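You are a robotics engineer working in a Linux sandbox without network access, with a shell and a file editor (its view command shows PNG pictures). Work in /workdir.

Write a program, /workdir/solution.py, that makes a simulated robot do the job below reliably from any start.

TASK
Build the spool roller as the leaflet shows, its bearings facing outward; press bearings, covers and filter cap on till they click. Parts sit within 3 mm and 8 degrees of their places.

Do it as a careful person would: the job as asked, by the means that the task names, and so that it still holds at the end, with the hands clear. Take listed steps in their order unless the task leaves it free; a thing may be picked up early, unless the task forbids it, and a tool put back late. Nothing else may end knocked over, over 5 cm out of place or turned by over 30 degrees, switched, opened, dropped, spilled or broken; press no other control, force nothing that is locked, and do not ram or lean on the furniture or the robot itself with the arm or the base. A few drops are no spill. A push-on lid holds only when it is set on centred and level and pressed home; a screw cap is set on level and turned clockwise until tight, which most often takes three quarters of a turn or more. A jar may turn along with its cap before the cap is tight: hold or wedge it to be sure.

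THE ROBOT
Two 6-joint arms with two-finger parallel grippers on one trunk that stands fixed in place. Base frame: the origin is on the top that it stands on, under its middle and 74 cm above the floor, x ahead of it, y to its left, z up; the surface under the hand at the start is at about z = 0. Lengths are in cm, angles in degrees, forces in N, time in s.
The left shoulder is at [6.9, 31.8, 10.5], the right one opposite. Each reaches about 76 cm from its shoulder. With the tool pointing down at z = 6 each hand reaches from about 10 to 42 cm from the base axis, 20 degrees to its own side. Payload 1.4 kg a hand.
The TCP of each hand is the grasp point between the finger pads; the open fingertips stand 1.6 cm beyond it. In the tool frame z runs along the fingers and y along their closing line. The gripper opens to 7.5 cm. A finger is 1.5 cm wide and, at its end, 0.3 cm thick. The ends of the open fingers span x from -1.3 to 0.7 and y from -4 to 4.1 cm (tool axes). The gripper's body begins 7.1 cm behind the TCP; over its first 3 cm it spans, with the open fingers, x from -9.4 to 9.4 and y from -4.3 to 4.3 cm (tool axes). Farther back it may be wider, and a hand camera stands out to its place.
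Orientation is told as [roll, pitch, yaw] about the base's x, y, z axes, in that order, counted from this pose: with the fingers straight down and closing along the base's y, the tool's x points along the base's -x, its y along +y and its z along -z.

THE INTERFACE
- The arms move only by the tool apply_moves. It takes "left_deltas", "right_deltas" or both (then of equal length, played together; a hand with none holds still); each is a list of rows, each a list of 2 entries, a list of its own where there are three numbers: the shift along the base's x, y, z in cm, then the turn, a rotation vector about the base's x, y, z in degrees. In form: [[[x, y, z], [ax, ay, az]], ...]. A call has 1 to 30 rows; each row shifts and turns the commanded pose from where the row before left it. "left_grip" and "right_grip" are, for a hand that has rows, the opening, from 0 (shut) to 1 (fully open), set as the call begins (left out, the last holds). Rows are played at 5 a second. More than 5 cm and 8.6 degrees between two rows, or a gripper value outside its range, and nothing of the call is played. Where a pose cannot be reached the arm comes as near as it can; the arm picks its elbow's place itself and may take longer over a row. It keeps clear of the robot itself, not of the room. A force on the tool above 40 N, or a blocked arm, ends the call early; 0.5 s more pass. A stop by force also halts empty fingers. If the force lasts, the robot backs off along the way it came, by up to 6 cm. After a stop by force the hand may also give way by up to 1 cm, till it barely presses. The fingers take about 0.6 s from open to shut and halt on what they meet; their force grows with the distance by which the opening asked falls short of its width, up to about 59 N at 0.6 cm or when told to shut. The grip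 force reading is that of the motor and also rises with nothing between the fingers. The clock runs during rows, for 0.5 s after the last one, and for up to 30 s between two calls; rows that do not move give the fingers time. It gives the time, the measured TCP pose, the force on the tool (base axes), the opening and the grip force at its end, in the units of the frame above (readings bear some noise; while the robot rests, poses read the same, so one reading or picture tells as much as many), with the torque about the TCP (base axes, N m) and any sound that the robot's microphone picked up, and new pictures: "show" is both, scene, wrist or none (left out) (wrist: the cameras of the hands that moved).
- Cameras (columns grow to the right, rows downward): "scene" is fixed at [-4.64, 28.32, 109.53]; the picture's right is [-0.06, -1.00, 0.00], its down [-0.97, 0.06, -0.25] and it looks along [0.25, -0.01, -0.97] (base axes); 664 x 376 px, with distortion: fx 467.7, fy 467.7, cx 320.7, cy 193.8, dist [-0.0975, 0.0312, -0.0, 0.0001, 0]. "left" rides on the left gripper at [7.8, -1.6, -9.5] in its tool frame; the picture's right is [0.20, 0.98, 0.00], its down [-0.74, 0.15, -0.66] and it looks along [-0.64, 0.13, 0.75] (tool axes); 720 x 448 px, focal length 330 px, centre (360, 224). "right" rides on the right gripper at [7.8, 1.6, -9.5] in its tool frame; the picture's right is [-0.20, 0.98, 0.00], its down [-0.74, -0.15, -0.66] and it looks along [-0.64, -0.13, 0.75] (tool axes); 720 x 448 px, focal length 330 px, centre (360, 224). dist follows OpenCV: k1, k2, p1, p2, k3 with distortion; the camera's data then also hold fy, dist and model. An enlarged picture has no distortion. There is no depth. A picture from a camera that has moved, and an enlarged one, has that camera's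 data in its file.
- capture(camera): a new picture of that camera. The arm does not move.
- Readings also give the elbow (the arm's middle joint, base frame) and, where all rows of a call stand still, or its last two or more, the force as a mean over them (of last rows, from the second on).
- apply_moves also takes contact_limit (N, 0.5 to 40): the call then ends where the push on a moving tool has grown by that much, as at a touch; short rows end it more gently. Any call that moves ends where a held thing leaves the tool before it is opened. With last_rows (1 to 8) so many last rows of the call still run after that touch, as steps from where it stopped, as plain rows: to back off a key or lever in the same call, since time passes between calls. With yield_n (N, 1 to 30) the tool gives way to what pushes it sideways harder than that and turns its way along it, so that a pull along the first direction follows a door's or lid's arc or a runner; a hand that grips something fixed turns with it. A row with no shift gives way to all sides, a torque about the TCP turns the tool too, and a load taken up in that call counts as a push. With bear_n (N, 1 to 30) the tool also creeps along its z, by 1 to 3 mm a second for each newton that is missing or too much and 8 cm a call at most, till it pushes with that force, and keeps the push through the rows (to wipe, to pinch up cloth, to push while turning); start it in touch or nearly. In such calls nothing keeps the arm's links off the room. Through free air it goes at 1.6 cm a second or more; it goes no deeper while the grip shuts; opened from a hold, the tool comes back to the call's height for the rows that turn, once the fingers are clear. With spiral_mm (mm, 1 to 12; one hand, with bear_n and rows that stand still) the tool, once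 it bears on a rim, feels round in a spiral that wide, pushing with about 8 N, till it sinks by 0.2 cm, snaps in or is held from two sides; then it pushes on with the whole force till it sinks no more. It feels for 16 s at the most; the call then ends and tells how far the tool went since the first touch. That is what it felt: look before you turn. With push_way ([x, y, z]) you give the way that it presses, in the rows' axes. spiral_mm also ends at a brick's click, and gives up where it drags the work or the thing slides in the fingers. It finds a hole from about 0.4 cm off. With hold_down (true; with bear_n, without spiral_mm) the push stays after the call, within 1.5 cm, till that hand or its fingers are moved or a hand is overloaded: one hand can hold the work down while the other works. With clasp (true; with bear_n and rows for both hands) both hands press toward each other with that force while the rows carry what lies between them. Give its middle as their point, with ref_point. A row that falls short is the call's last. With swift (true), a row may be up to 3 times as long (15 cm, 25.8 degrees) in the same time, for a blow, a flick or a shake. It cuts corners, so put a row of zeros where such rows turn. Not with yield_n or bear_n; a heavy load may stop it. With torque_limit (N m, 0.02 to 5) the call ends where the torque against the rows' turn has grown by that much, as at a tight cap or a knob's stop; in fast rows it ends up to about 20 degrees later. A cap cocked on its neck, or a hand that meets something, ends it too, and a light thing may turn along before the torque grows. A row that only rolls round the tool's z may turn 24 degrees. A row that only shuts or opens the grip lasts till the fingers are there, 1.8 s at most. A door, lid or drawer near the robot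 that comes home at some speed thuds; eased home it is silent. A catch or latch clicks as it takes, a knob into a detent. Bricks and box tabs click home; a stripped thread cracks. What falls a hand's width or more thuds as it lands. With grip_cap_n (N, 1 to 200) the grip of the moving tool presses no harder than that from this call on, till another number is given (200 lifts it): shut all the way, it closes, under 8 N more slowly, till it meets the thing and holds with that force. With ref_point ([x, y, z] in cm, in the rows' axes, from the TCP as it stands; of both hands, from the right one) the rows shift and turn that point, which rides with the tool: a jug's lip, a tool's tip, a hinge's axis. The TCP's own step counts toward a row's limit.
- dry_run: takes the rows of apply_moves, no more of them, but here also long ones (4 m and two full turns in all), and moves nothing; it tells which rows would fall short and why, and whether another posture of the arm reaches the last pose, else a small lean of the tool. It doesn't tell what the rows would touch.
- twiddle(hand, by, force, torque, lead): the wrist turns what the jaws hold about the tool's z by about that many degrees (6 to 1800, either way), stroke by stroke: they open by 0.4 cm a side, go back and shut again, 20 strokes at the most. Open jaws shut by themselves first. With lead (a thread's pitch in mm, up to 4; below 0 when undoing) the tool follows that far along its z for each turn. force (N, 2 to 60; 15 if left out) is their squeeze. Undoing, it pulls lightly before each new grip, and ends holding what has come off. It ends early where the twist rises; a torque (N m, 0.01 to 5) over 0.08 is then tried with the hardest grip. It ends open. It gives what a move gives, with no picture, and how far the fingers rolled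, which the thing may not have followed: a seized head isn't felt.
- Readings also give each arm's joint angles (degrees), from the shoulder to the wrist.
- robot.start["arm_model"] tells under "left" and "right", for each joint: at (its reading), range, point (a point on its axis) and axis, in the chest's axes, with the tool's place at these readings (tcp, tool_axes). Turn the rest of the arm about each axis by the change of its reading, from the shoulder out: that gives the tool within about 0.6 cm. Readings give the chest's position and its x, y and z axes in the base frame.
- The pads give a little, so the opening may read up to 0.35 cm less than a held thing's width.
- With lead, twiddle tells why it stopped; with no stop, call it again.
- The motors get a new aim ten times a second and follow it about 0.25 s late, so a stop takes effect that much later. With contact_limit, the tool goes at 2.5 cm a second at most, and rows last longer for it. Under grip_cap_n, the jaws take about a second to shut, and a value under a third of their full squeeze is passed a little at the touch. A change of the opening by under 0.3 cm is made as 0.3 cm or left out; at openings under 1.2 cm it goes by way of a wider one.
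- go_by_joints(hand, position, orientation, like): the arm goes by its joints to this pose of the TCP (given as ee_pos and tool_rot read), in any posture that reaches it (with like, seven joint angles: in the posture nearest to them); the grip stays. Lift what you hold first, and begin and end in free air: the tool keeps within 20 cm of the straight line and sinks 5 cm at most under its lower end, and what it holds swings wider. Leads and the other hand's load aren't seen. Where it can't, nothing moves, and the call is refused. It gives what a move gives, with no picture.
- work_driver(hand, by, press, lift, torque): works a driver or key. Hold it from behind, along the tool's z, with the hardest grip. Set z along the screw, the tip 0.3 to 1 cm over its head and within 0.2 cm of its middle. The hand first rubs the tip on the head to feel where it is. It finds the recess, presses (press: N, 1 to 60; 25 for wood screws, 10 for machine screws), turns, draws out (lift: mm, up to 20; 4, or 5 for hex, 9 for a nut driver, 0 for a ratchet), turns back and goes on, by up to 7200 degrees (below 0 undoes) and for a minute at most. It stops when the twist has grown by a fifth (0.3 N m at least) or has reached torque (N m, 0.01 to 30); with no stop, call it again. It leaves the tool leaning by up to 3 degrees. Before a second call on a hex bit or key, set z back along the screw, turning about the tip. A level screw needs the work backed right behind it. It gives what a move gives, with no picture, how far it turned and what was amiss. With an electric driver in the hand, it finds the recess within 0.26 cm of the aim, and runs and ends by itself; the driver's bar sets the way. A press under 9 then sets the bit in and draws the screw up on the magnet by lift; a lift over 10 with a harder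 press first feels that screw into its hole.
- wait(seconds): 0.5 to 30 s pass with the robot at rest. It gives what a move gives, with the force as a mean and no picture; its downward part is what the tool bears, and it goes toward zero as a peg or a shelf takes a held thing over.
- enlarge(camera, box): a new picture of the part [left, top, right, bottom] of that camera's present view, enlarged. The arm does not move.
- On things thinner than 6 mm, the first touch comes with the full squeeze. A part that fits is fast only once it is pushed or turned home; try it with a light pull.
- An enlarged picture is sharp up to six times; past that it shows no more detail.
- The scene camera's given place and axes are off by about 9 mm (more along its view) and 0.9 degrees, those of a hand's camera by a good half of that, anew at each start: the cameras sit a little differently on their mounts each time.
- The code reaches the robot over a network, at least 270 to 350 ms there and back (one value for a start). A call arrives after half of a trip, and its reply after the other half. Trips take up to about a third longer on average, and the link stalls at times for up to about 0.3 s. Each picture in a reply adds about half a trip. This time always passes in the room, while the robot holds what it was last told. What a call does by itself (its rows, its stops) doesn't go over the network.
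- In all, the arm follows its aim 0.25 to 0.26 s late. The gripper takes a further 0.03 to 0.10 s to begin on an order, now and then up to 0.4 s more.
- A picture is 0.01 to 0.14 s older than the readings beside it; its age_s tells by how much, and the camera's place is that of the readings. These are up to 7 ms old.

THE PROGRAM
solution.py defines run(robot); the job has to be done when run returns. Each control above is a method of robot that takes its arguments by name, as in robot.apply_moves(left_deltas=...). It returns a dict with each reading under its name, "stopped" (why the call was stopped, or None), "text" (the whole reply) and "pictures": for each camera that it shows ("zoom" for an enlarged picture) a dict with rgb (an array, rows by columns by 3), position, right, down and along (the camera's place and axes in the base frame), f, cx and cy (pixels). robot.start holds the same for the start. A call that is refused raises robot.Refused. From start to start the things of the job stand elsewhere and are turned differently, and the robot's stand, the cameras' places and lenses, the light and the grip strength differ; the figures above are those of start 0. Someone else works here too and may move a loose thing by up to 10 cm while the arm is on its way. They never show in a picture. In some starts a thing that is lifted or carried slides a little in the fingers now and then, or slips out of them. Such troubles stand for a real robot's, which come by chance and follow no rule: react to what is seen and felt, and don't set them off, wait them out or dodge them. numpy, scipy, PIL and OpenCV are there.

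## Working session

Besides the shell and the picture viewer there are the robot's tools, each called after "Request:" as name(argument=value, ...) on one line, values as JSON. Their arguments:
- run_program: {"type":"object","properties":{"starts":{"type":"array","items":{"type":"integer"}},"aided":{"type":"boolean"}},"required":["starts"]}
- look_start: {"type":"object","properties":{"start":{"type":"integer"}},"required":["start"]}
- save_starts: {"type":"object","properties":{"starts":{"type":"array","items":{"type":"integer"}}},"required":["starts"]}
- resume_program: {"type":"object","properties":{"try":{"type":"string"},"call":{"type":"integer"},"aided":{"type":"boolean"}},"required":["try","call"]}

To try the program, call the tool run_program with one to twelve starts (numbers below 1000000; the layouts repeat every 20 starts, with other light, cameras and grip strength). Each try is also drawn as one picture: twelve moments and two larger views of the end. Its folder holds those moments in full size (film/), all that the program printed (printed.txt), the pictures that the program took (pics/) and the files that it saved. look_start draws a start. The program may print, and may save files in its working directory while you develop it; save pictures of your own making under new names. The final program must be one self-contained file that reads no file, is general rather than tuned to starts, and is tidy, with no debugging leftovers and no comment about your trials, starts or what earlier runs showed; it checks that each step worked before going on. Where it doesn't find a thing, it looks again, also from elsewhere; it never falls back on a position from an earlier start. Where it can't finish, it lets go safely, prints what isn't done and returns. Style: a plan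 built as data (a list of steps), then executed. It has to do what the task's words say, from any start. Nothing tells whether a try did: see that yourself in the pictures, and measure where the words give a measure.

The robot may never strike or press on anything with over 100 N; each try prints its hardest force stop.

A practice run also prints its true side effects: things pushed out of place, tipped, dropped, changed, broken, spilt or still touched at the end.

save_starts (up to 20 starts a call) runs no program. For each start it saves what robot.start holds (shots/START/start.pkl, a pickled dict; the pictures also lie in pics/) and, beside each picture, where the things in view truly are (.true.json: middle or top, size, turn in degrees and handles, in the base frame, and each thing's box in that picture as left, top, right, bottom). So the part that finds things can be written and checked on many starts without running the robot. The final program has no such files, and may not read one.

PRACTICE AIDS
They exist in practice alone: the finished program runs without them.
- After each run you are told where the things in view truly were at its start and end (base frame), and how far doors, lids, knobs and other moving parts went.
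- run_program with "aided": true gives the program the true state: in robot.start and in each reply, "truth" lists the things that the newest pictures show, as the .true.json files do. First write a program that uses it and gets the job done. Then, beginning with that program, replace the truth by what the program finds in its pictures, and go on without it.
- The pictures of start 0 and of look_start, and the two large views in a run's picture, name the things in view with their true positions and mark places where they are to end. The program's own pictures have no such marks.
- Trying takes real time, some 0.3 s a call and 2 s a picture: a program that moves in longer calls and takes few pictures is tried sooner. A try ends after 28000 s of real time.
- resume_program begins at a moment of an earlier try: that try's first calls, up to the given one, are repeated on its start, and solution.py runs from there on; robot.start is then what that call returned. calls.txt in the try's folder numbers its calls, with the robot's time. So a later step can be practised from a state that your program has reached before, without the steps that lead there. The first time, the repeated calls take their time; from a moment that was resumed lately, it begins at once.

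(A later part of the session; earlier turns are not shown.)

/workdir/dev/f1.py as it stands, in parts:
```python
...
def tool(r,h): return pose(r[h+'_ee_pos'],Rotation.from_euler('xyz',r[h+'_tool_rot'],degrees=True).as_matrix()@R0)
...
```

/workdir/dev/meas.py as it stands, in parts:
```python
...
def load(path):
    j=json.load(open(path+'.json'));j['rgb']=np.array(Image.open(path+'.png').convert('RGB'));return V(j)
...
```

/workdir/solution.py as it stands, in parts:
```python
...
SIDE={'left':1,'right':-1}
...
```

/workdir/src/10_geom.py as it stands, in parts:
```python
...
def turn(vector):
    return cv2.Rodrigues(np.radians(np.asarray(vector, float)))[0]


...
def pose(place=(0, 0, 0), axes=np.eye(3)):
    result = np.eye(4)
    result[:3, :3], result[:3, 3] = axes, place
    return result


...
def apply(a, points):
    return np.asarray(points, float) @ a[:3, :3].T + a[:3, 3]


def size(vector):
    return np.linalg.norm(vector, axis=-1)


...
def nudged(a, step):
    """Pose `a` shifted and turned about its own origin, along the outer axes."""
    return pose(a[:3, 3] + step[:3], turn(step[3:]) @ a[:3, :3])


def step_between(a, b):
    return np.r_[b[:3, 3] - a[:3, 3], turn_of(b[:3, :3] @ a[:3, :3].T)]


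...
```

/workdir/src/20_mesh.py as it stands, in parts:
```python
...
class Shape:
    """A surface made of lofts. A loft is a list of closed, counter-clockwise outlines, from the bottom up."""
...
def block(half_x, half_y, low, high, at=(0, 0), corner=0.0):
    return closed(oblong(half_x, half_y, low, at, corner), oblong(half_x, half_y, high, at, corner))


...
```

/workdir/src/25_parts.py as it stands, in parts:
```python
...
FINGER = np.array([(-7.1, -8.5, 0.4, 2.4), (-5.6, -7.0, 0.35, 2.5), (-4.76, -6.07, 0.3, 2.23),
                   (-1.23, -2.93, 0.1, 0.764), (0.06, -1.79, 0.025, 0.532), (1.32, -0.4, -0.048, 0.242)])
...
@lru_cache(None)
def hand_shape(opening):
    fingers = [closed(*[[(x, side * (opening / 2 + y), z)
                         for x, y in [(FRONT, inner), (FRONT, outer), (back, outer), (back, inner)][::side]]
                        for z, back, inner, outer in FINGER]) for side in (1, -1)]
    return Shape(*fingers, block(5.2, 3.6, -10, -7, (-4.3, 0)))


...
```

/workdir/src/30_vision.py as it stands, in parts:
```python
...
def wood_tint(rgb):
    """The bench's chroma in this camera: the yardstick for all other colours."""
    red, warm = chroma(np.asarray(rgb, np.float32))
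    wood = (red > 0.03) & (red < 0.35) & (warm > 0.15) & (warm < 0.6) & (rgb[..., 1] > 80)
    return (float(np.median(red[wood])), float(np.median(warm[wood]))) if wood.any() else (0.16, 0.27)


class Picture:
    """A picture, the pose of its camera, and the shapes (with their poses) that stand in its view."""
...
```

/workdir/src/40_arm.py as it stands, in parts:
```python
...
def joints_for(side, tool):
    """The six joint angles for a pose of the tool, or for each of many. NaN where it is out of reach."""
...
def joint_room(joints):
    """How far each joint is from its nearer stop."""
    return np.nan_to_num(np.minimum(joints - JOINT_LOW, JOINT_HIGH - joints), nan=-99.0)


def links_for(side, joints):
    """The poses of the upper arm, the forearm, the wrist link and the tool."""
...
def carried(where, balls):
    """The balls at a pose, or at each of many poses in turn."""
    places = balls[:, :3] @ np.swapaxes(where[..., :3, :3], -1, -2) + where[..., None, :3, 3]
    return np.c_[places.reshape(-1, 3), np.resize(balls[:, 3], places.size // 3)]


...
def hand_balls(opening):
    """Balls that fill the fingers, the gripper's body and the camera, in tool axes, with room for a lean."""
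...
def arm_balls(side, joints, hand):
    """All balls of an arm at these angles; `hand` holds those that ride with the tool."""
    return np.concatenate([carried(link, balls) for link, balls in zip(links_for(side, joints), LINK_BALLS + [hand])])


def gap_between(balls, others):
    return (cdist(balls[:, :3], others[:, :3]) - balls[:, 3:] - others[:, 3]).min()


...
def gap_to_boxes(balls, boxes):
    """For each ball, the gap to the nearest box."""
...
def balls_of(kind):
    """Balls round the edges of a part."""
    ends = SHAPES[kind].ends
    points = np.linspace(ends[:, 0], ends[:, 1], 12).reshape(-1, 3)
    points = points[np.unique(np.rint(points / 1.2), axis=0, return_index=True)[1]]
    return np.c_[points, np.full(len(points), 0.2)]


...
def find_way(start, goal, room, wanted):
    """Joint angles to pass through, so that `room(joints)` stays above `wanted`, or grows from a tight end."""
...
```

```bash
cd /workdir
python - <<'E'
import pickle
L=pickle.load(open('runs/005_start3/log.pkl','rb'))
for r in L:
    if isinstance(r,dict) and 'out of reach' in r['text']: print(r['text'][-700:]);break
for r in L:
    if isinstance(r,dict) and 'zoom' in r.get('pictures',{}): print({k:v for k,v in r['pictures']['zoom'].items() if k!='rgb'},r['text'][:400]);break
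for r in L[1:]:
    if isinstance(r,dict) and 'right' in r.get('pictures',{}): print({k:v for k,v in r['pictures']['right'].items() if k!='rgb'});break
E
cat > src/50_hand.py <<'E'
# ---------------------------------------------------------------- one hand

class Setback(Exception):
    """Something did not go as it should; the step is tried again."""


class Thing:
    def __init__(self, kind, where):
        self.kind, self.where = kind, where


FULL_OPENING = 7.5
LENS = {"rgb": np.zeros((448, 720, 3)), "f": 330, "cx": 360, "cy": 224}


def tool_reading(reply, side):
    axes = Rotation.from_euler("xyz", reply[side + "_tool_rot"], degrees=True).as_matrix()
    return pose(reply[side + "_ee_pos"], axes @ turn(180 * Y))


class Hand:
    """An arm with its gripper and camera. `tool` is its pose as read, `aim` as commanded."""

    def __init__(self, bench, side):
        self.bench, self.robot, self.side = bench, bench.robot, side
        self.read(self.robot.start)
        self.aim = self.tool
        self.load, self.held = None, None     # the thing in the fingers, and its pose in tool axes
        shot = self.robot.start["pictures"][side]
        axes = Rotation.from_matrix(np.column_stack([shot["right"], shot["down"], shot["along"]])).as_matrix()
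        self.lens = Picture(shot, inv(self.tool) @ pose(shot["position"], axes), wood_tint(shot["rgb"]))

    @property
    def other(self):
        return self.bench.hands[OTHER[self.side]]

    def read(self, reply):
        self.tool, self.width = tool_reading(reply, self.side), reply[self.side + "_grip_width"]
        self.force = np.array(reply[self.side + "_contact_force"])

    def balls(self, opening=None):
        balls = hand_balls(round(self.width if opening is None else opening, 1))
        return np.r_[balls, carried(self.held, balls_of(self.load.kind))] if self.load else balls

    def play(self, aims, opening=None, **options):
        """Commands these poses, one a row. Gives the reply; a stop that was not asked for is a setback."""
        if opening is not None:
            options[self.side + "_grip"] = float(np.clip(opening / FULL_OPENING, 0, 1))
        for first in range(0, len(aims), 30):
            some = aims[first:first + 30]
            rows = [step_between(a, b).reshape(2, 3).tolist() for a, b in zip([self.aim] + some, some)]
            reply = self.robot.apply_moves(**{self.side + "_deltas": rows}, **options)
            self.read(reply)
            self.other.read(reply)
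            self.aim = some[-1]
            if reply["stopped"] or "out of reach" in reply["text"]:
                self.aim = self.tool
                if "contact_limit" not in options:
                    raise Setback(reply["stopped"] or f"the {self.side} hand fell short")
                break
        return reply

    def glide(self, goal, pace=1.5, **options):
        """Goes straight to `goal`, `pace` cm a row."""
        step = step_between(self.aim, goal)
        count = int(max(size(step[:3]) / pace, size(step[3:]) / min(8, 5 * pace))) + 1
        return self.play([nudged(self.aim, step * (k + 1) / count) for k in range(count)] + [goal], **options)

    def settle(self, goal, tolerance=0.1, pace=1.0):
        """Goes to `goal` and makes up for what the joints' friction leaves over."""
        for _ in range(4):
            miss = step_between(self.tool, goal)
            if size(miss[:3]) < tolerance and size(miss[3:]) < 10 * tolerance:
                break
            self.glide(nudged(self.aim, miss) if size(miss[:3]) < 0.8 else goal, pace)

    def grip(self, opening, force=200):
        return self.play([self.aim] * 2, opening, grip_cap_n=force)

    def room(self, boxes, opening=None):
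        """A function that gives the least gap round this arm at given joint angles."""
        hand = self.balls(opening)
        other = arm_balls(self.other.side, joints_for(self.other.side, self.other.tool), self.other.balls())

        def gap(joints):
            balls = arm_balls(self.side, joints, hand)
            return min(gap_to_boxes(balls[2:], boxes).min(), gap_between(balls, other) - 1,
                       gap_between(balls[-len(hand):], balls[:4]))

        return gap

    def travel(self, goal, opening=None):
        """Goes to `goal` round all that is in the way."""
        start, end = joints_for(self.side, self.aim), joints_for(self.side, goal)
        room = self.room(self.bench.boxes(), max(self.width, opening or 0))
        way = find_way(start, end, room, 2.5) if joint_room(end).min() > 0 else None
        if not way:
            raise Setback(f"the {self.side} hand finds no way")
        aims = [self.aim]
        for a, b in zip([start] + way, way):
            for joints in np.linspace(a, b, int(np.abs(b - a).max() * 2) + 2):
                aim = links_for(self.side, joints)[-1]
                step = step_between(aims[-1], aim)
                if size(step[:3]) > 3 or size(step[3:]) > 6.5:
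                    aims.append(aim)
        self.play(aims[1:] + [goal] * 2, opening)
        self.aim = nudged(self.aim, step_between(self.aim, self.tool) / 2)

    def look(self, points=None, margin=0.8):
        """A picture from this hand's camera, enlarged round these points if any are given."""
        if points is None:
            shot = self.robot.capture(camera=self.side)["pictures"][self.side]
        else:
            points = apply(inv(self.tool), points)
            pixels, extent = np.clip(self.lens.pixels(points), 0, self.lens.extent), self.lens.extent
            border = 2 * margin * self.lens.focal / size(points - self.lens.eye[:3, 3]).mean()
            half = extent / 2 * np.clip(((np.ptp(pixels, axis=0) + border) / extent).max(), 1 / 6, 1)
            middle = np.clip((pixels.min(0) + pixels.max(0)) / 2, half, extent - half)
            box = np.r_[middle - half, middle + half].round().tolist()
            shot = self.robot.enlarge(camera=self.side, box=box)["pictures"]["zoom"]
        return Picture(shot, self.tool @ self.lens.eye, self.lens.tint, [(hand_shape(round(self.width, 1)), self.tool)])

    def find_camera(self):
        """Finds how the camera sits on its mount, from the open fingers in its view."""
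        fingers = hand_shape(round(self.width, 2), False)
        picture = self.look(apply(self.tool, fingers.corners), 0.3)
        picture.blockers = []
        seen, match = fit(None, self.tool, [picture], (0.5, 0.3), shape=fingers)
        if match < 0.5:
            raise Setback(f"the {self.side} camera does not show its fingers")
        self.lens.eye = inv(seen) @ picture.eye


E
python - <<'E'
s=open('/workdir/src/25_parts.py').read()
s=s.replace('def hand_shape(opening):\n','def hand_shape(opening, whole=True):\n    """The fingers with their roots and the body behind them, or else their plain parts alone."""\n').replace("in FINGER]) for side in (1, -1)]\n    return Shape(*fingers, block(5.2, 3.6, -10, -7, (-4.3, 0)))","in FINGER[0 if whole else 2:]]) for side in (1, -1)]\n    return Shape(*fingers, *[block(5.2, 3.6, -10, -7, (-4.3, 0))] * whole)")
open('/workdir/src/25_parts.py','w').write(s)
s=open('/workdir/src/50_hand.py').read()
s=s.replace('LENS = {"rgb": np.zeros((448, 720, 3)), "f": 330, "cx": 360, "cy": 224}\n','')
open('/workdir/src/50_hand.py','w').write(s)
E
cat > dev/build.sh <<'E'
#!/bin/bash
# usage: build.sh [extra dev files...]
cd /workdir; cat src/*.py "$@" > solution.py; python -c "import ast;ast.parse(open('solution.py').read())"; wc -l solution.py
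E
chmod +x dev/build.sh
cat > dev/x_log.py <<'E'

# ======== DEV LOGGING
import pickle,time,traceback
np.set_printoptions(precision=2,suppress=True,linewidth=200)
LOG=[];OUT=open('log.txt','w')
def say(*a): print(*a,file=OUT);OUT.flush()
_look=Hand.look
def look(self,*a,**k):
    p=_look(self,*a,**k);p.n=len(LOG)
    LOG.append(dict(png=cv2.imencode('.png',p.rgb.astype(np.uint8))[1],f=p.focal,cx=p.centre[0]+.5,cy=p.centre[1]+.5,eye=p.eye,tint=p.tint,side=self.side,tool=self.tool,width=self.width,other=self.other.tool,owidth=self.other.width,fits=[]))
    say('  pic',p.n,self.side,'f %.0f'%p.focal);return p
Hand.look=look
_fit=fit
def fit(kind,guess,pictures,slack,*a,**k):
    r=_fit(kind,guess,pictures,slack,*a,**k)
    for p in pictures:
        if hasattr(p,'n'): LOG[p.n]['fits'].append((kind,guess,r[0],r[1],slack))
    say('   fit',kind,'match %.2f'%r[1],'at',r[0][:3,3],'moved',step_between(guess,r[0]));return r
_play=Hand.play
def play(self,aims,*a,**k):
    try:
        r=_play(self,aims,*a,**k)
    except Setback as e:
        say('  SETBACK in play',e,EXTRA(self.robot.last));raise
    say(' #%d t%.0f'%(self.robot.n,r['clock']),self.side[0],len(aims),a,k,self.tool[:3,3],'err',step_between(self.aim,self.tool)[:3],'F',self.force,'w',self.width,r[self.side+'_grasp_force'],EXTRA(r));return r
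Hand.play=play
def EXTRA(r): return ' | '.join(x for x in r['text'].split('\n') if not x.startswith(('left_','right_','chest','clock','truth')))[:500]
class Spy:
    def __init__(s,r): s.r=r;s.n=0;s.start=r.start;s.Refused=r.Refused;s.last=r.start
    def __getattr__(s,k):
        f=getattr(s.r,k)
        def g(**a):
            s.n+=1;s.last=f(**a);return s.last
        return g
def logged(f):
    def run(robot):
        try: f(Spy(robot))
        except Exception: traceback.print_exc(file=OUT);print(traceback.format_exc()[-600:])
        finally: pickle.dump(LOG,open('log.pkl','wb'));OUT.flush()
    return run
E
cat > dev/x_survey.py <<'E'
class Bench:
    def __init__(self,robot):
        self.robot=robot;self.hands={s:Hand(self,s) for s in SIDE}
    def boxes(self): return [BENCH,*CAMERA_STAND,Box(pose((60,0,0)),(43,150,9),0)]
@logged
def run(robot):
    b=Bench(robot)
    for side,views in (('right',[(15,-18,10),(19,-2,10),(22,8,40),(15,-18,50)]),('left',[(19,60,5),(21,46,5),(23,32,0),(20,17,-5)])):
        h=b.hands[side]
        for k,(x,y,yaw) in enumerate(views):
            h.travel(pose((x,y,14.5),turn(yaw*Z)@turn(180*Y)),0.5 if k else None)
            if k==0: h.find_camera();h.grip(0.5)
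            h.look()
E
dev/build.sh dev/x_log.py dev/x_survey.py
```

```text
ce: 0.1
left_joint angles: [52.7, 5.1, 0.0, 98.3, 77.4, 90.1, 32.3]
left_elbow: [8.6, 26.49, 36.79]
right_ee_pos: [14.36, 4.35, 11.3]
right_tool_rot: [-68.0, -14.1, 143.5]
right_contact_force: [-0.2, 3.2, -0.1]
right_wrist_torque: [0.03, 0.02, 0.0]
right_grip_width: 7.48
right_grasp_force: 0.1
right_joint angles: [97.4, -11.8, 0.0, 151.0, -22.9, 125.2, -58.9]
right_elbow: [6.39, -33.41, 36.31]
right hand out of reach, approached as far as the arm can: row 2 (row 2: the arm would meet the robot's body; short by 1.5 cm and 0.0 degrees)
right joints allow a turn about the tool's z of: [100.0, 0.0]
chest position: [0.0, 0.01, 10.51]
chest axes: [[1.0, 0.0, 0.0], [0.0, 1.0, 0.0], [0.0, 0.0, 1.0]]
{'position': array([ 14.44, -22.51,  23.28]), 'right': array([-0.3108,  0.9504,  0.0029]), 'down': array([0.7152, 0.2319, 0.6593]), 'along': array([ 0.626 ,  0.207 , -0.7519]), 'f': 823.9, 'cx': 361.8, 'cy': 233.3, 'age_s': 0.024} 2.50 times; it has an f, cx and cy of its own
{'position': array([ 14.44, -22.51,  23.28]), 'right': array([-0.3107,  0.9504,  0.003 ]), 'down': array([0.7152, 0.2318, 0.6593]), 'along': array([ 0.626 ,  0.207 , -0.7519]), 'f': 329.5, 'cx': 360.0, 'cy': 224.0, 'age_s': 0.023}
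916 solution.py
```

Request:
run_program(starts=[1], aided=true)

```text
start 1: the program ran to its end; ended at 9 s after 6 calls; force stops 0; side effects: none; picture: runs/006_start1/film.png
truly, at the start (base frame, cm): roller cheek middle [25.0, 34.1, 2.4], turned -154.0 degrees; roller cheek middle [41.5, 35.0, 1.9], turned 18.0 degrees; filter cup middle [32.4, 57.3, 1.4], turned 2.0 degrees; felt plug middle [43.8, 50.9, 1.0], turned 89.0 degrees; skate bearing middle [25.0, -0.9, 2.0], turned -93.0 degrees; skate bearing middle [24.7, -6.6, 2.0], turned -93.0 degrees; bearing cover middle [39.2, -11.3, 1.9], turned -17.0 degrees; skate bearing middle [24.4, -12.3, 2.0], turned -93.0 degrees; skate bearing middle [24.0, -18.0, 2.0], turned -93.0 degrees; bearing cover middle [37.3, -19.9, 1.5], turned 174.0 degrees; filter cap middle [23.0, 43.2, 2.0], turned -39.0 degrees; blue shorts middle [43.9, -37.2, 3.2], its own corners (two of the hem, then the upper outer ends) [[39.9, -42.0, 0.1], [50.9, -40.1, 0.1], [52.6, -42.3, 2.5], [39.6, -46.3, 0.5]], the middle of its top edge [52.4, -38.0, 4.5], 19% lying open; bearing board middle [31.0, -9.8, 1.0], turned -93.0 degrees; yellow t-shirt middle [42.9, 67.6, 3.5], its own corners (two of the hem, then the upper outer ends) [[36.9, 65.2, 0.1], [42.0, 69.9, 0.1], [53.5, 66.5, 0.1], [45.4, 63.7, 0.1]], the middle of its top edge [44.5, 65.5, 7.7], 17% lying open; cheek board middle [30.9, 41.6, 0.8], turned -91.0 degrees
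truly, at the end (base frame, cm): roller cheek middle [25.0, 34.1, 2.4], turned -154.0 degrees; roller cheek middle [41.5, 35.0, 1.9], turned 18.0 degrees; filter cup middle [32.4, 57.3, 1.4], turned 2.0 degrees; felt plug middle [43.8, 50.9, 1.0], turned 89.0 degrees; skate bearing middle [25.0, -0.9, 2.0], turned -93.0 degrees; skate bearing middle [24.7, -6.6, 2.0], turned -93.0 degrees; bearing cover middle [39.2, -11.3, 1.9], turned -17.0 degrees; skate bearing middle [24.4, -12.3, 2.0], turned -93.0 degrees; skate bearing middle [24.0, -18.0, 2.0], turned -93.0 degrees; bearing cover middle [37.3, -19.9, 1.5], turned 174.0 degrees; filter cap middle [23.0, 43.2, 2.0], turned -39.0 degrees; bearing board middle [31.0, -9.8, 1.0], turned -93.0 degrees; yellow t-shirt middle [42.9, 67.6, 3.5], its own corners (two of the hem, then the upper outer ends) [[36.9, 65.2, 0.1], [42.0, 69.9, 0.1], [53.5, 66.5, 0.1], [45.4, 63.7, 0.1]], the middle of its top edge [44.5, 65.5, 7.7], 17% lying open; roller base middle [28.8, 16.0, 2.3], turned -90.0 degrees; cheek board middle [30.9, 41.6, 0.8], turned -91.0 degrees; blue shorts middle [43.9, -37.2, 3.2], its own corners (two of the hem, then the upper outer ends) [[39.9, -42.0, 0.1], [50.9, -40.1, 0.1], [52.6, -42.3, 2.5], [39.6, -46.3, 0.5]], the middle of its top edge [52.4, -38.0, 4.5], 19% lying open
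Traceback (most recent call last):
  File "solution.py", line 900, in run
    try: f(Spy(robot))
         ~^^^^^^^^^^^^
  File "solution.py", line 914, in run
    h.travel(pose((x,y,14.5),turn(yaw*Z)@turn(180*Y)),0.5 if k else None)
    ~~~~~~~~^^^^^^^^^^^^^^^^^^^^^^^^^^^^^^^^^^^^^^^^^^^^^^^^^^^^^^^^^^^^^
  File "solution.py", line 828, in travel
    raise Setback(f"the {self.side} hand finds no way")
<run_path>.Setback: the right hand finds no way
```

```bash
cd /workdir; cat > dev/x_survey.py <<'E'
class Bench:
    def __init__(self,robot):
        self.robot=robot;self.hands={s:Hand(self,s) for s in SIDE}
    def boxes(self): return [BENCH,*CAMERA_STAND,Box(pose((60,0,0)),(43,150,9),0)]
VIEWS=(('right',[(18,-18,10),(19,-2,5),(22,4,50),(21,-20,55)]),('left',[(19,59,5),(21,45,5),(23,31,0),(20,17,-5)]))
@logged
def run(robot):
    b=Bench(robot)
    for side,views in VIEWS:
        h=b.hands[side]
        for k,(x,y,yaw) in enumerate(views):
            h.travel(pose((x,y,14),turn(yaw*Z)@turn(180*Y)),0.5 if k else None)
            if k==0: h.find_camera();h.grip(0.5)
            h.look()
E
python - <<'E'
exec(open('/workdir/dev/lib.py').read())
logged=lambda f:f
exec(open('/workdir/dev/x_survey.py').read())
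for s,v in VIEWS:
    for x,y,yaw in v: print(s,joints_for(s,pose((x,y,14),turn(yaw*Z)@turn(180*Y))))
E
dev/build.sh dev/x_log.py dev/x_survey.py; cut -c1-220 runs/006_start1/log.txt | head -12
```

```text
right [ 38.01 -14.08 113.45  80.62  90.    28.01]
right [58.51 13.42 86.12 80.46 90.   53.51]
right [63.26 35.58 54.27 90.15 90.   13.26]
right [ 37.82 -10.89 110.99  79.9   90.   -17.18]
left [-59.39  15.38  83.65  80.97  90.   -54.39]
left [-38.44  -5.32 106.24  79.08  90.   -33.44]
left [ -2.68 -12.55 112.3   80.25  90.    -2.68]
left [ 36.06  -9.68 110.01  79.67  90.    31.06]
917 solution.py
 #1 t3 r 11 (None,) {} [ 15.04 -18.03  14.63] err [ 0.04 -0.03  0.13] F [1.1 0.  0.7] w 7.5 0.1 right joints allow a turn about the tool's z of: [70.0, -160.0]
  pic 0 right f 495
   fit None match 0.68 at [ 15.35 -17.68  14.87] moved [ 0.31  0.35  0.24 -0.18  0.09 -0.21]
 #3 t6 r 2 (0.5,) {'grip_cap_n': 200} [ 15.   -18.03  14.59] err [-0.02 -0.02  0.02] F [ 0.4 -0.4 -0.5] w 0.57 0.1 right joints allow a turn about the tool's z of: [70.0, -160.0]
  pic 1 right f 330
 #5 t8 r 7 (0.5,) {} [18.94 -2.19 14.47] err [-0.06 -0.19 -0.03] F [-0.3 -1.1 -1.4] w 0.57 0.0 right joints allow a turn about the tool's z of: [70.0, -180.0]
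  pic 2 right f 330
Traceback (most recent call last):
  File "solution.py", line 900, in run
    try: f(Spy(robot))
         ~^^^^^^^^^^^^
  File "solution.py", line 914, in run
```

```bash
cd /workdir; sed -i 's/(22,4,50)/(20,0,50)/' dev/x_survey.py; dev/build.sh dev/x_log.py dev/x_survey.py
```

```text
917 solution.py
```

Request:
run_program(starts=[1,7,8,9,12,15,16,19], aided=true)

```text
start 1: the program ran to its end; ended at 27 s after 20 calls; force stops 0; side effects: none; picture: runs/007_start1/film.png
truly, at the start (base frame, cm): roller cheek middle [25.0, 34.1, 2.4], turned -154.0 degrees; roller cheek middle [41.5, 35.0, 1.9], turned 18.0 degrees; filter cup middle [32.4, 57.3, 1.4], turned 2.0 degrees; felt plug middle [43.8, 50.9, 1.0], turned 89.0 degrees; skate bearing middle [25.0, -0.9, 2.0], turned -93.0 degrees; skate bearing middle [24.7, -6.6, 2.0], turned -93.0 degrees; bearing cover middle [39.2, -11.3, 1.9], turned -17.0 degrees; skate bearing middle [24.4, -12.3, 2.0], turned -93.0 degrees; skate bearing middle [24.0, -18.0, 2.0], turned -93.0 degrees; bearing cover middle [37.3, -19.9, 1.5], turned 174.0 degrees; filter cap middle [23.0, 43.2, 2.0], turned -39.0 degrees; blue shorts middle [43.9, -37.2, 3.2], its own corners (two of the hem, then the upper outer ends) [[39.9, -42.0, 0.1], [50.9, -40.1, 0.1], [52.6, -42.3, 2.5], [39.6, -46.3, 0.5]], the middle of its top edge [52.4, -38.0, 4.5], 19% lying open; bearing board middle [31.0, -9.8, 1.0], turned -93.0 degrees; yellow t-shirt middle [42.9, 67.6, 3.5], its own corners (two of the hem, then the upper outer ends) [[36.9, 65.2, 0.1], [42.0, 69.9, 0.1], [53.5, 66.5, 0.1], [45.4, 63.7, 0.1]], the middle of its top edge [44.5, 65.5, 7.7], 17% lying open; cheek board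 middle [30.9, 41.6, 0.8], turned -91.0 degrees
truly, at the end (base frame, cm): roller cheek middle [25.0, 34.1, 2.4], turned -154.0 degrees; roller cheek middle [41.5, 35.0, 1.9], turned 18.0 degrees; filter cup middle [32.4, 57.3, 1.4], turned 2.0 degrees; felt plug middle [43.8, 50.9, 1.0], turned 89.0 degrees; skate bearing middle [25.0, -0.9, 2.0], turned -93.0 degrees; skate bearing middle [24.7, -6.6, 2.0], turned -93.0 degrees; bearing cover middle [39.2, -11.3, 1.9], turned -17.0 degrees; skate bearing middle [24.4, -12.3, 2.0], turned -93.0 degrees; skate bearing middle [24.0, -18.0, 2.0], turned -93.0 degrees; bearing cover middle [37.3, -19.9, 1.5], turned 174.0 degrees; filter cap middle [23.0, 43.2, 2.0], turned -39.0 degrees; roller base middle [28.8, 16.0, 2.3], turned -90.0 degrees; bearing board middle [31.0, -9.8, 1.0], turned -93.0 degrees; blue shorts middle [43.9, -37.2, 3.2], its own corners (two of the hem, then the upper outer ends) [[39.9, -42.0, 0.1], [50.9, -40.1, 0.1], [52.6, -42.3, 2.5], [39.6, -46.3, 0.5]], the middle of its top edge [52.4, -38.0, 4.5], 19% lying open; cheek board middle [30.9, 41.6, 0.8], turned -91.0 degrees; roller leaflet middle [59.8, 15.3, 13.3], turned -90.0 degrees

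start 7: the program ran to its end; ended at 27 s after 20 calls; force stops 0; side effects: none; picture: runs/007_start7/film.png
truly, at the start (base frame, cm): roller cheek middle [26.5, 38.0, 2.6], turned -89.0 degrees; roller cheek middle [38.6, 40.4, 2.6], turned -152.0 degrees; filter cup middle [35.8, 57.4, 1.4], turned -179.0 degrees; felt plug middle [18.7, 44.3, 1.0], turned 88.0 degrees; skate bearing middle [24.3, -1.0, 2.0], turned -90.0 degrees; skate bearing middle [24.3, -6.7, 2.0], turned -90.0 degrees; bearing cover middle [37.3, -0.5, 1.5], turned 135.0 degrees; skate bearing middle [24.3, -12.4, 2.0], turned -90.0 degrees; skate bearing middle [24.3, -18.1, 2.0], turned -90.0 degrees; bearing cover middle [41.5, -15.5, 1.3], turned 111.0 degrees; filter cap middle [30.0, 52.9, 2.0], turned 101.0 degrees; blue shorts middle [43.9, -37.2, 3.2], its own corners (two of the hem, then the upper outer ends) [[39.9, -42.0, 0.1], [50.9, -40.1, 0.1], [52.6, -42.3, 2.6], [39.6, -46.3, 0.5]], the middle of its top edge [52.4, -38.0, 4.5], 19% lying open; yellow t-shirt middle [42.9, 67.6, 3.5], its own corners (two of the hem, then the upper outer ends) [[36.9, 65.2, 0.1], [42.0, 69.9, 0.1], [53.5, 66.5, 0.1], [45.4, 63.7, 0.1]], the middle of its top edge [44.5, 65.5, 7.7], 17% lying open; bearing board middle [30.8, -9.5, 1.0], turned -90.0 degrees; cheek board middle [31.1, 42.1, 0.8], turned -89.0 degrees
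truly, at the end (base frame, cm): roller cheek middle [26.5, 38.0, 2.6], turned -89.0 degrees; roller cheek middle [38.6, 40.4, 2.6], turned -152.0 degrees; filter cup middle [35.8, 57.4, 1.4], turned -179.0 degrees; felt plug middle [18.7, 44.3, 1.0], turned 88.0 degrees; skate bearing middle [24.3, -1.0, 2.0], turned -90.0 degrees; skate bearing middle [24.3, -6.7, 2.0], turned -90.0 degrees; bearing cover middle [37.3, -0.5, 1.5], turned 135.0 degrees; skate bearing middle [24.3, -12.4, 2.0], turned -90.0 degrees; skate bearing middle [24.3, -18.1, 2.0], turned -90.0 degrees; bearing cover middle [41.5, -15.5, 1.3], turned 111.0 degrees; filter cap middle [30.0, 52.9, 2.0], turned 101.0 degrees; roller base middle [28.8, 16.0, 2.3], turned -90.0 degrees; bearing board middle [30.8, -9.5, 1.0], turned -90.0 degrees; cheek board middle [31.1, 42.1, 0.8], turned -89.0 degrees; blue shorts middle [43.9, -37.2, 3.2], its own corners (two of the hem, then the upper outer ends) [[39.9, -42.0, 0.1], [50.9, -40.1, 0.1], [52.6, -42.3, 2.6], [39.6, -46.3, 0.5]], the middle of its top edge [52.4, -38.0, 4.5], 19% lying open; roller leaflet middle [59.4, 24.5, 13.3], turned -92.0 degrees

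start 8: the program ran to its end; ended at 28 s after 20 calls; force stops 0; side effects: none; picture: runs/007_start8/film.png
truly, at the start (base frame, cm): roller cheek middle [24.9, 45.6, 2.4], turned -79.0 degrees; roller cheek middle [36.0, 50.6, 2.0], turned -128.0 degrees; filter cup middle [33.0, 64.2, 2.2], turned 39.0 degrees; felt plug middle [31.6, 40.4, 2.1], turned -123.0 degrees; skate bearing middle [19.3, 9.0, 2.0], turned -90.0 degrees; skate bearing middle [19.3, 3.3, 2.0], turned -90.0 degrees; bearing cover middle [14.4, 13.4, 1.0], turned 83.0 degrees; skate bearing middle [19.3, -2.4, 2.0], turned -90.0 degrees; skate bearing middle [19.3, -8.1, 2.0], turned -90.0 degrees; bearing cover middle [33.8, -0.2, 2.0], turned -114.0 degrees; filter cap middle [19.5, 60.4, 2.0], turned -90.0 degrees; blue shorts middle [38.9, -27.2, 3.2], its own corners (two of the hem, then the upper outer ends) [[34.9, -32.0, 0.1], [45.9, -30.1, 0.1], [47.6, -32.3, 2.6], [34.6, -36.3, 0.5]], the middle of its top edge [47.4, -28.0, 4.5], 19% lying open; roller leaflet middle [54.6, 29.1, 13.3], turned -92.0 degrees; roller base middle [23.8, 26.0, 2.3], turned -90.0 degrees; cheek board middle [25.7, 51.9, 0.8], turned -90.0 degrees; bearing board middle [25.8, 0.5, 1.0], turned -90.0 degrees
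truly, at the end (base frame, cm): roller cheek middle [24.9, 45.6, 2.4], turned -79.0 degrees; roller cheek middle [36.0, 50.6, 2.0], turned -128.0 degrees; filter cup middle [33.0, 64.2, 2.2], turned 39.0 degrees; felt plug middle [31.6, 40.4, 2.1], turned -123.0 degrees; skate bearing middle [19.3, 9.0, 2.0], turned -90.0 degrees; skate bearing middle [19.3, 3.3, 2.0], turned -90.0 degrees; bearing cover middle [14.4, 13.4, 1.0], turned 83.0 degrees; skate bearing middle [19.3, -2.4, 2.0], turned -90.0 degrees; skate bearing middle [19.3, -8.1, 2.0], turned -90.0 degrees; bearing cover middle [33.8, -0.2, 2.0], turned -114.0 degrees; filter cap middle [19.5, 60.4, 2.0], turned -90.0 degrees; roller base middle [23.8, 26.0, 2.3], turned -90.0 degrees; bearing board middle [25.8, 0.5, 1.0], turned -90.0 degrees; blue shorts middle [38.9, -27.2, 3.2], its own corners (two of the hem, then the upper outer ends) [[34.9, -32.0, 0.1], [45.9, -30.1, 0.1], [47.6, -32.3, 2.6], [34.6, -36.3, 0.5]], the middle of its top edge [47.4, -28.0, 4.5], 19% lying open; roller leaflet middle [54.6, 29.1, 13.3], turned -92.0 degrees; cheek board middle [25.7, 51.9, 0.8], turned -90.0 degrees

start 9: the program ran to its end; ended at 28 s after 20 calls; force stops 0; side effects: none; picture: runs/007_start9/film.png
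truly, at the start (base frame, cm): roller cheek middle [26.0, 47.5, 2.6], turned -90.0 degrees; roller cheek middle [39.4, 49.2, 2.3], turned 160.0 degrees; filter cup middle [29.9, 66.3, 1.4], turned 112.0 degrees; felt plug middle [36.6, 39.3, 2.1], turned -58.0 degrees; skate bearing middle [24.3, 9.0, 2.0], turned -90.0 degrees; skate bearing middle [24.3, 3.3, 2.0], turned -90.0 degrees; bearing cover middle [38.1, -6.5, 1.5], turned 131.0 degrees; skate bearing middle [24.3, -2.4, 2.0], turned -90.0 degrees; skate bearing middle [24.3, -8.1, 2.0], turned -90.0 degrees; bearing cover middle [38.7, 7.4, 2.1], turned 68.0 degrees; filter cap middle [20.0, 47.5, 1.7], turned 169.0 degrees; blue shorts middle [43.9, -27.2, 3.2], its own corners (two of the hem, then the upper outer ends) [[39.9, -32.0, 0.1], [50.9, -30.1, 0.1], [52.6, -32.3, 2.6], [39.6, -36.3, 0.5]], the middle of its top edge [52.4, -28.0, 4.5], 19% lying open; roller base middle [28.8, 26.0, 2.3], turned -90.0 degrees; roller leaflet middle [59.1, 22.0, 13.3], turned -91.0 degrees; cheek board middle [30.8, 51.5, 0.8], turned -90.0 degrees; bearing board middle [30.8, 0.5, 1.0], turned -90.0 degrees
truly, at the end (base frame, cm): roller cheek middle [26.0, 47.5, 2.6], turned -90.0 degrees; roller cheek middle [39.4, 49.2, 2.3], turned 160.0 degrees; filter cup middle [29.9, 66.3, 1.4], turned 112.0 degrees; felt plug middle [36.6, 39.3, 2.1], turned -58.0 degrees; skate bearing middle [24.3, 9.0, 2.0], turned -90.0 degrees; skate bearing middle [24.3, 3.3, 2.0], turned -90.0 degrees; bearing cover middle [38.1, -6.5, 1.5], turned 131.0 degrees; skate bearing middle [24.3, -2.4, 2.0], turned -90.0 degrees; skate bearing middle [24.3, -8.1, 2.0], turned -90.0 degrees; bearing cover middle [38.7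, 7.4, 2.1], turned 68.0 degrees; filter cap middle [20.0, 47.5, 1.7], turned 169.0 degrees; roller base middle [28.8, 26.0, 2.3], turned -90.0 degrees; bearing board middle [30.8, 0.5, 1.0], turned -90.0 degrees; blue shorts middle [43.9, -27.2, 3.2], its own corners (two of the hem, then the upper outer ends) [[39.9, -32.0, 0.1], [50.9, -30.1, 0.1], [52.6, -32.3, 2.6], [39.6, -36.3, 0.5]], the middle of its top edge [52.4, -28.0, 4.5], 19% lying open; cheek board middle [30.8, 51.5, 0.8], turned -90.0 degrees; roller leaflet middle [59.1, 22.0, 13.3], turned -91.0 degrees

start 12: the program ran to its end; ended at 27 s after 20 calls; force stops 0; side effects: none; picture: runs/007_start12/film.png
truly, at the start (base frame, cm): roller cheek middle [24.1, 41.1, 2.4], turned -161.0 degrees; roller cheek middle [39.8, 43.6, 2.1], turned 107.0 degrees; filter cup middle [40.0, 54.1, 2.2], turned 59.0 degrees; felt plug middle [24.4, 55.3, 2.1], turned 160.0 degrees; skate bearing middle [24.3, 4.0, 2.0], turned -90.0 degrees; skate bearing middle [24.3, -1.7, 2.0], turned -90.0 degrees; bearing cover middle [29.2, -4.4, 2.1], turned 100.0 degrees; skate bearing middle [24.3, -7.4, 2.0], turned -90.0 degrees; skate bearing middle [24.3, -13.1, 2.0], turned -90.0 degrees; bearing cover middle [41.8, 8.4, 1.3], turned 64.0 degrees; filter cap middle [31.6, 59.9, 1.7], turned -171.0 degrees; blue shorts middle [43.9, -32.2, 3.2], its own corners (two of the hem, then the upper outer ends) [[39.9, -37.0, 0.1], [50.9, -35.1, 0.1], [52.6, -37.3, 2.6], [39.6, -41.3, 0.5]], the middle of its top edge [52.4, -33.0, 4.5], 19% lying open; cheek board middle [30.8, 46.5, 0.8], turned -90.0 degrees; bearing board middle [30.8, -4.5, 1.0], turned -90.0 degrees; yellow t-shirt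 middle [42.9, 72.6, 3.5], its own corners (two of the hem, then the upper outer ends) [[36.9, 70.2, 0.1], [42.0, 74.9, 0.1], [53.5, 71.5, 0.1], [45.4, 68.7, 0.1]], the middle of its top edge [44.5, 70.5, 7.7], 17% lying open; roller base middle [28.8, 21.0, 2.3], turned -90.0 degrees
truly, at the end (base frame, cm): roller cheek middle [24.1, 41.1, 2.4], turned -161.0 degrees; roller cheek middle [39.8, 43.6, 2.1], turned 107.0 degrees; filter cup middle [40.0, 54.1, 2.2], turned 59.0 degrees; felt plug middle [24.4, 55.3, 2.1], turned 160.0 degrees; skate bearing middle [24.3, 4.0, 2.0], turned -90.0 degrees; skate bearing middle [24.3, -1.7, 2.0], turned -90.0 degrees; bearing cover middle [29.2, -4.4, 2.1], turned 100.0 degrees; skate bearing middle [24.3, -7.4, 2.0], turned -90.0 degrees; skate bearing middle [24.3, -13.1, 2.0], turned -90.0 degrees; bearing cover middle [41.8, 8.4, 1.3], turned 64.0 degrees; filter cap middle [31.6, 59.9, 1.7], turned -171.0 degrees; roller base middle [28.8, 21.0, 2.3], turned -90.0 degrees; bearing board middle [30.8, -4.5, 1.0], turned -90.0 degrees; blue shorts middle [43.9, -32.2, 3.2], its own corners (two of the hem, then the upper outer ends) [[39.9, -37.0, 0.1], [50.9, -35.1, 0.1], [52.6, -37.3, 2.6], [39.6, -41.3, 0.5]], the middle of its top edge [52.4, -33.0, 4.5], 19% lying open; cheek board middle [30.8, 46.5, 0.8], turned -90.0 degrees; roller leaflet middle [60.4, 29.4, 13.3], turned -88.0 degrees

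start 15: the program ran to its end; ended at 26 s after 20 calls; force stops 0; side effects: none; picture: runs/007_start15/film.png
truly, at the start (base frame, cm): roller cheek middle [19.7, 47.2, 1.6], turned -90.0 degrees; roller cheek middle [41.2, 46.5, 2.0], turned 157.0 degrees; filter cup middle [42.3, 63.4, 1.4], turned 161.0 degrees; felt plug middle [18.7, 61.8, 1.0], turned -90.0 degrees; skate bearing middle [24.3, 9.0, 2.0], turned -90.0 degrees; skate bearing middle [24.3, 3.3, 2.0], turned -90.0 degrees; bearing cover middle [33.1, -5.9, 1.5], turned 60.0 degrees; skate bearing middle [24.3, -2.4, 2.0], turned -90.0 degrees; skate bearing middle [24.3, -8.1, 2.0], turned -90.0 degrees; bearing cover middle [40.2, 8.6, 1.8], turned -122.0 degrees; filter cap middle [35.8, 54.8, 2.0], turned 151.0 degrees; blue shorts middle [43.9, -27.2, 3.2], its own corners (two of the hem, then the upper outer ends) [[39.9, -32.0, 0.1], [50.9, -30.1, 0.1], [52.6, -32.3, 2.6], [39.6, -36.3, 0.5]], the middle of its top edge [52.4, -28.0, 4.5], 19% lying open; cheek board middle [30.8, 51.5, 0.8], turned -90.0 degrees; yellow t-shirt middle [42.9, 77.6, 3.5], its own corners (two of the hem, then the upper outer ends) [[36.9, 75.2, 0.1], [42.0, 79.9, 0.1], [53.5, 76.5, 0.1], [45.4, 73.7, 0.1]], the middle of its top edge [44.5, 75.5, 7.7], 17% lying open; bearing board middle [30.8, 0.5, 1.0], turned -90.0 degrees; roller base middle [28.8, 26.0, 2.3], turned -90.0 degrees
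truly, at the end (base frame, cm): roller cheek middle [19.7, 47.2, 1.6], turned -90.0 degrees; roller cheek middle [41.2, 46.5, 2.0], turned 157.0 degrees; filter cup middle [42.3, 63.4, 1.4], turned 161.0 degrees; felt plug middle [18.7, 61.8, 1.0], turned -90.0 degrees; skate bearing middle [24.3, 9.0, 2.0], turned -90.0 degrees; skate bearing middle [24.3, 3.3, 2.0], turned -90.0 degrees; bearing cover middle [33.1, -5.9, 1.5], turned 60.0 degrees; skate bearing middle [24.3, -2.4, 2.0], turned -90.0 degrees; skate bearing middle [24.3, -8.1, 2.0], turned -90.0 degrees; bearing cover middle [40.2, 8.6, 1.8], turned -122.0 degrees; filter cap middle [35.8, 54.8, 2.0], turned 151.0 degrees; roller base middle [28.8, 26.0, 2.3], turned -90.0 degrees; bearing board middle [30.8, 0.5, 1.0], turned -90.0 degrees; blue shorts middle [43.9, -27.2, 3.2], its own corners (two of the hem, then the upper outer ends) [[39.9, -32.0, 0.1], [50.9, -30.1, 0.1], [52.6, -32.3, 2.6], [39.6, -36.3, 0.5]], the middle of its top edge [52.4, -28.0, 4.5], 19% lying open; cheek board middle [30.8, 51.5, 0.8], turned -90.0 degrees; roller leaflet middle [60.7, 23.6, 13.3], turned -90.0 degrees

start 16: the program ran to its end; ended at 26 s after 20 calls; force stops 0; side effects: none; picture: runs/007_start16/film.png
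truly, at the start (base frame, cm): roller cheek middle [26.6, 47.3, 2.6], turned -94.0 degrees; roller cheek middle [37.7, 48.4, 2.6], turned 84.0 degrees; filter cup middle [18.2, 42.1, 1.4], turned -97.0 degrees; felt plug middle [31.9, 53.3, 2.1], turned -102.0 degrees; skate bearing middle [24.3, 9.0, 2.0], turned -90.0 degrees; skate bearing middle [24.3, 3.3, 2.0], turned -90.0 degrees; bearing cover middle [35.4, -8.7, 1.5], turned -113.0 degrees; skate bearing middle [24.3, -2.4, 2.0], turned -90.0 degrees; skate bearing middle [24.3, -8.1, 2.0], turned -90.0 degrees; bearing cover middle [39.8, 8.5, 1.5], turned -71.0 degrees; filter cap middle [16.7, 57.0, 1.2], turned 156.0 degrees; blue shorts middle [43.9, -27.2, 3.2], its own corners (two of the hem, then the upper outer ends) [[39.9, -32.0, 0.1], [50.9, -30.1, 0.1], [52.6, -32.3, 2.6], [39.6, -36.3, 0.5]], the middle of its top edge [52.4, -28.0, 4.5], 19% lying open; cheek board middle [31.7, 50.9, 0.8], turned -94.0 degrees; yellow t-shirt middle [42.9, 77.6, 3.5], its own corners (two of the hem, then the upper outer ends) [[36.9, 75.2, 0.1], [42.0, 79.9, 0.1], [53.5, 76.5, 0.1], [45.4, 73.7, 0.1]], the middle of its top edge [44.5, 75.5, 7.7], 17% lying open; bearing board middle [30.8, 0.5, 1.0], turned -90.0 degrees; roller base middle [28.8, 26.0, 2.3], turned -90.0 degrees
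truly, at the end (base frame, cm): roller cheek middle [26.6, 47.3, 2.6], turned -94.0 degrees; roller cheek middle [37.7, 48.4, 2.6], turned 84.0 degrees; filter cup middle [18.2, 42.1, 1.4], turned -97.0 degrees; felt plug middle [31.9, 53.3, 2.1], turned -102.0 degrees; skate bearing middle [24.3, 9.0, 2.0], turned -90.0 degrees; skate bearing middle [24.3, 3.3, 2.0], turned -90.0 degrees; bearing cover middle [35.4, -8.7, 1.5], turned -113.0 degrees; skate bearing middle [24.3, -2.4, 2.0], turned -90.0 degrees; skate bearing middle [24.3, -8.1, 2.0], turned -90.0 degrees; bearing cover middle [39.8, 8.5, 1.5], turned -71.0 degrees; filter cap middle [16.7, 57.0, 1.2], turned 156.0 degrees; roller base middle [28.8, 26.0, 2.3], turned -90.0 degrees; bearing board middle [30.8, 0.5, 1.0], turned -90.0 degrees; blue shorts middle [43.9, -27.2, 3.2], its own corners (two of the hem, then the upper outer ends) [[39.9, -32.0, 0.1], [50.9, -30.1, 0.1], [52.6, -32.3, 2.6], [39.6, -36.3, 0.5]], the middle of its top edge [52.4, -28.0, 4.5], 19% lying open; roller leaflet middle [56.2, 30.4, 13.3], turned -93.0 degrees; cheek board middle [31.7, 50.9, 0.8], turned -94.0 degrees

start 19: the program ran to its end; ended at 29 s after 20 calls; force stops 0; side effects: none; picture: runs/007_start19/film.png
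truly, at the start (base frame, cm): roller cheek middle [19.7, 51.3, 1.7], turned -170.0 degrees; roller cheek middle [42.0, 40.8, 1.7], turned 145.0 degrees; filter cup middle [32.4, 52.3, 2.2], turned -23.0 degrees; felt plug middle [22.9, 43.5, 2.1], turned -144.0 degrees; skate bearing middle [24.3, 9.0, 2.0], turned -90.0 degrees; skate bearing middle [24.3, 3.3, 2.0], turned -90.0 degrees; bearing cover middle [41.7, 1.3, 1.2], turned -85.0 degrees; skate bearing middle [24.3, -2.4, 2.0], turned -90.0 degrees; skate bearing middle [24.3, -8.1, 2.0], turned -90.0 degrees; bearing cover middle [28.6, -13.2, 1.1], turned 180.0 degrees; filter cap middle [33.1, 69.3, 1.2], turned 74.0 degrees; blue shorts middle [43.9, -27.2, 3.2], its own corners (two of the hem, then the upper outer ends) [[39.9, -32.0, 0.1], [50.9, -30.1, 0.1], [52.6, -32.3, 2.6], [39.6, -36.3, 0.5]], the middle of its top edge [52.4, -28.0, 4.5], 19% lying open; roller base middle [28.8, 26.0, 2.3], turned -90.0 degrees; roller leaflet middle [60.3, 22.8, 13.3], turned -91.0 degrees; cheek board middle [30.8, 51.5, 0.8], turned -90.0 degrees; bearing board middle [30.8, 0.5, 1.0], turned -90.0 degrees
truly, at the end (base frame, cm): roller cheek middle [19.7, 51.3, 1.7], turned -170.0 degrees; roller cheek middle [42.0, 40.8, 1.7], turned 145.0 degrees; filter cup middle [32.4, 52.3, 2.2], turned -23.0 degrees; felt plug middle [22.9, 43.5, 2.1], turned -144.0 degrees; skate bearing middle [24.3, 9.0, 2.0], turned -90.0 degrees; skate bearing middle [24.3, 3.3, 2.0], turned -90.0 degrees; bearing cover middle [41.7, 1.3, 1.2], turned -85.0 degrees; skate bearing middle [24.3, -2.4, 2.0], turned -90.0 degrees; skate bearing middle [24.3, -8.1, 2.0], turned -90.0 degrees; bearing cover middle [28.6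, -13.2, 1.1], turned 180.0 degrees; filter cap middle [33.1, 69.3, 1.2], turned 74.0 degrees; roller base middle [28.8, 26.0, 2.3], turned -90.0 degrees; bearing board middle [30.8, 0.5, 1.0], turned -90.0 degrees; blue shorts middle [43.9, -27.2, 3.2], its own corners (two of the hem, then the upper outer ends) [[39.9, -32.0, 0.1], [50.9, -30.1, 0.1], [52.6, -32.3, 2.6], [39.6, -36.3, 0.5]], the middle of its top edge [52.4, -28.0, 4.5], 19% lying open; cheek board middle [30.8, 51.5, 0.8], turned -90.0 degrees; roller leaflet middle [60.3, 22.8, 13.3], turned -91.0 degrees
```

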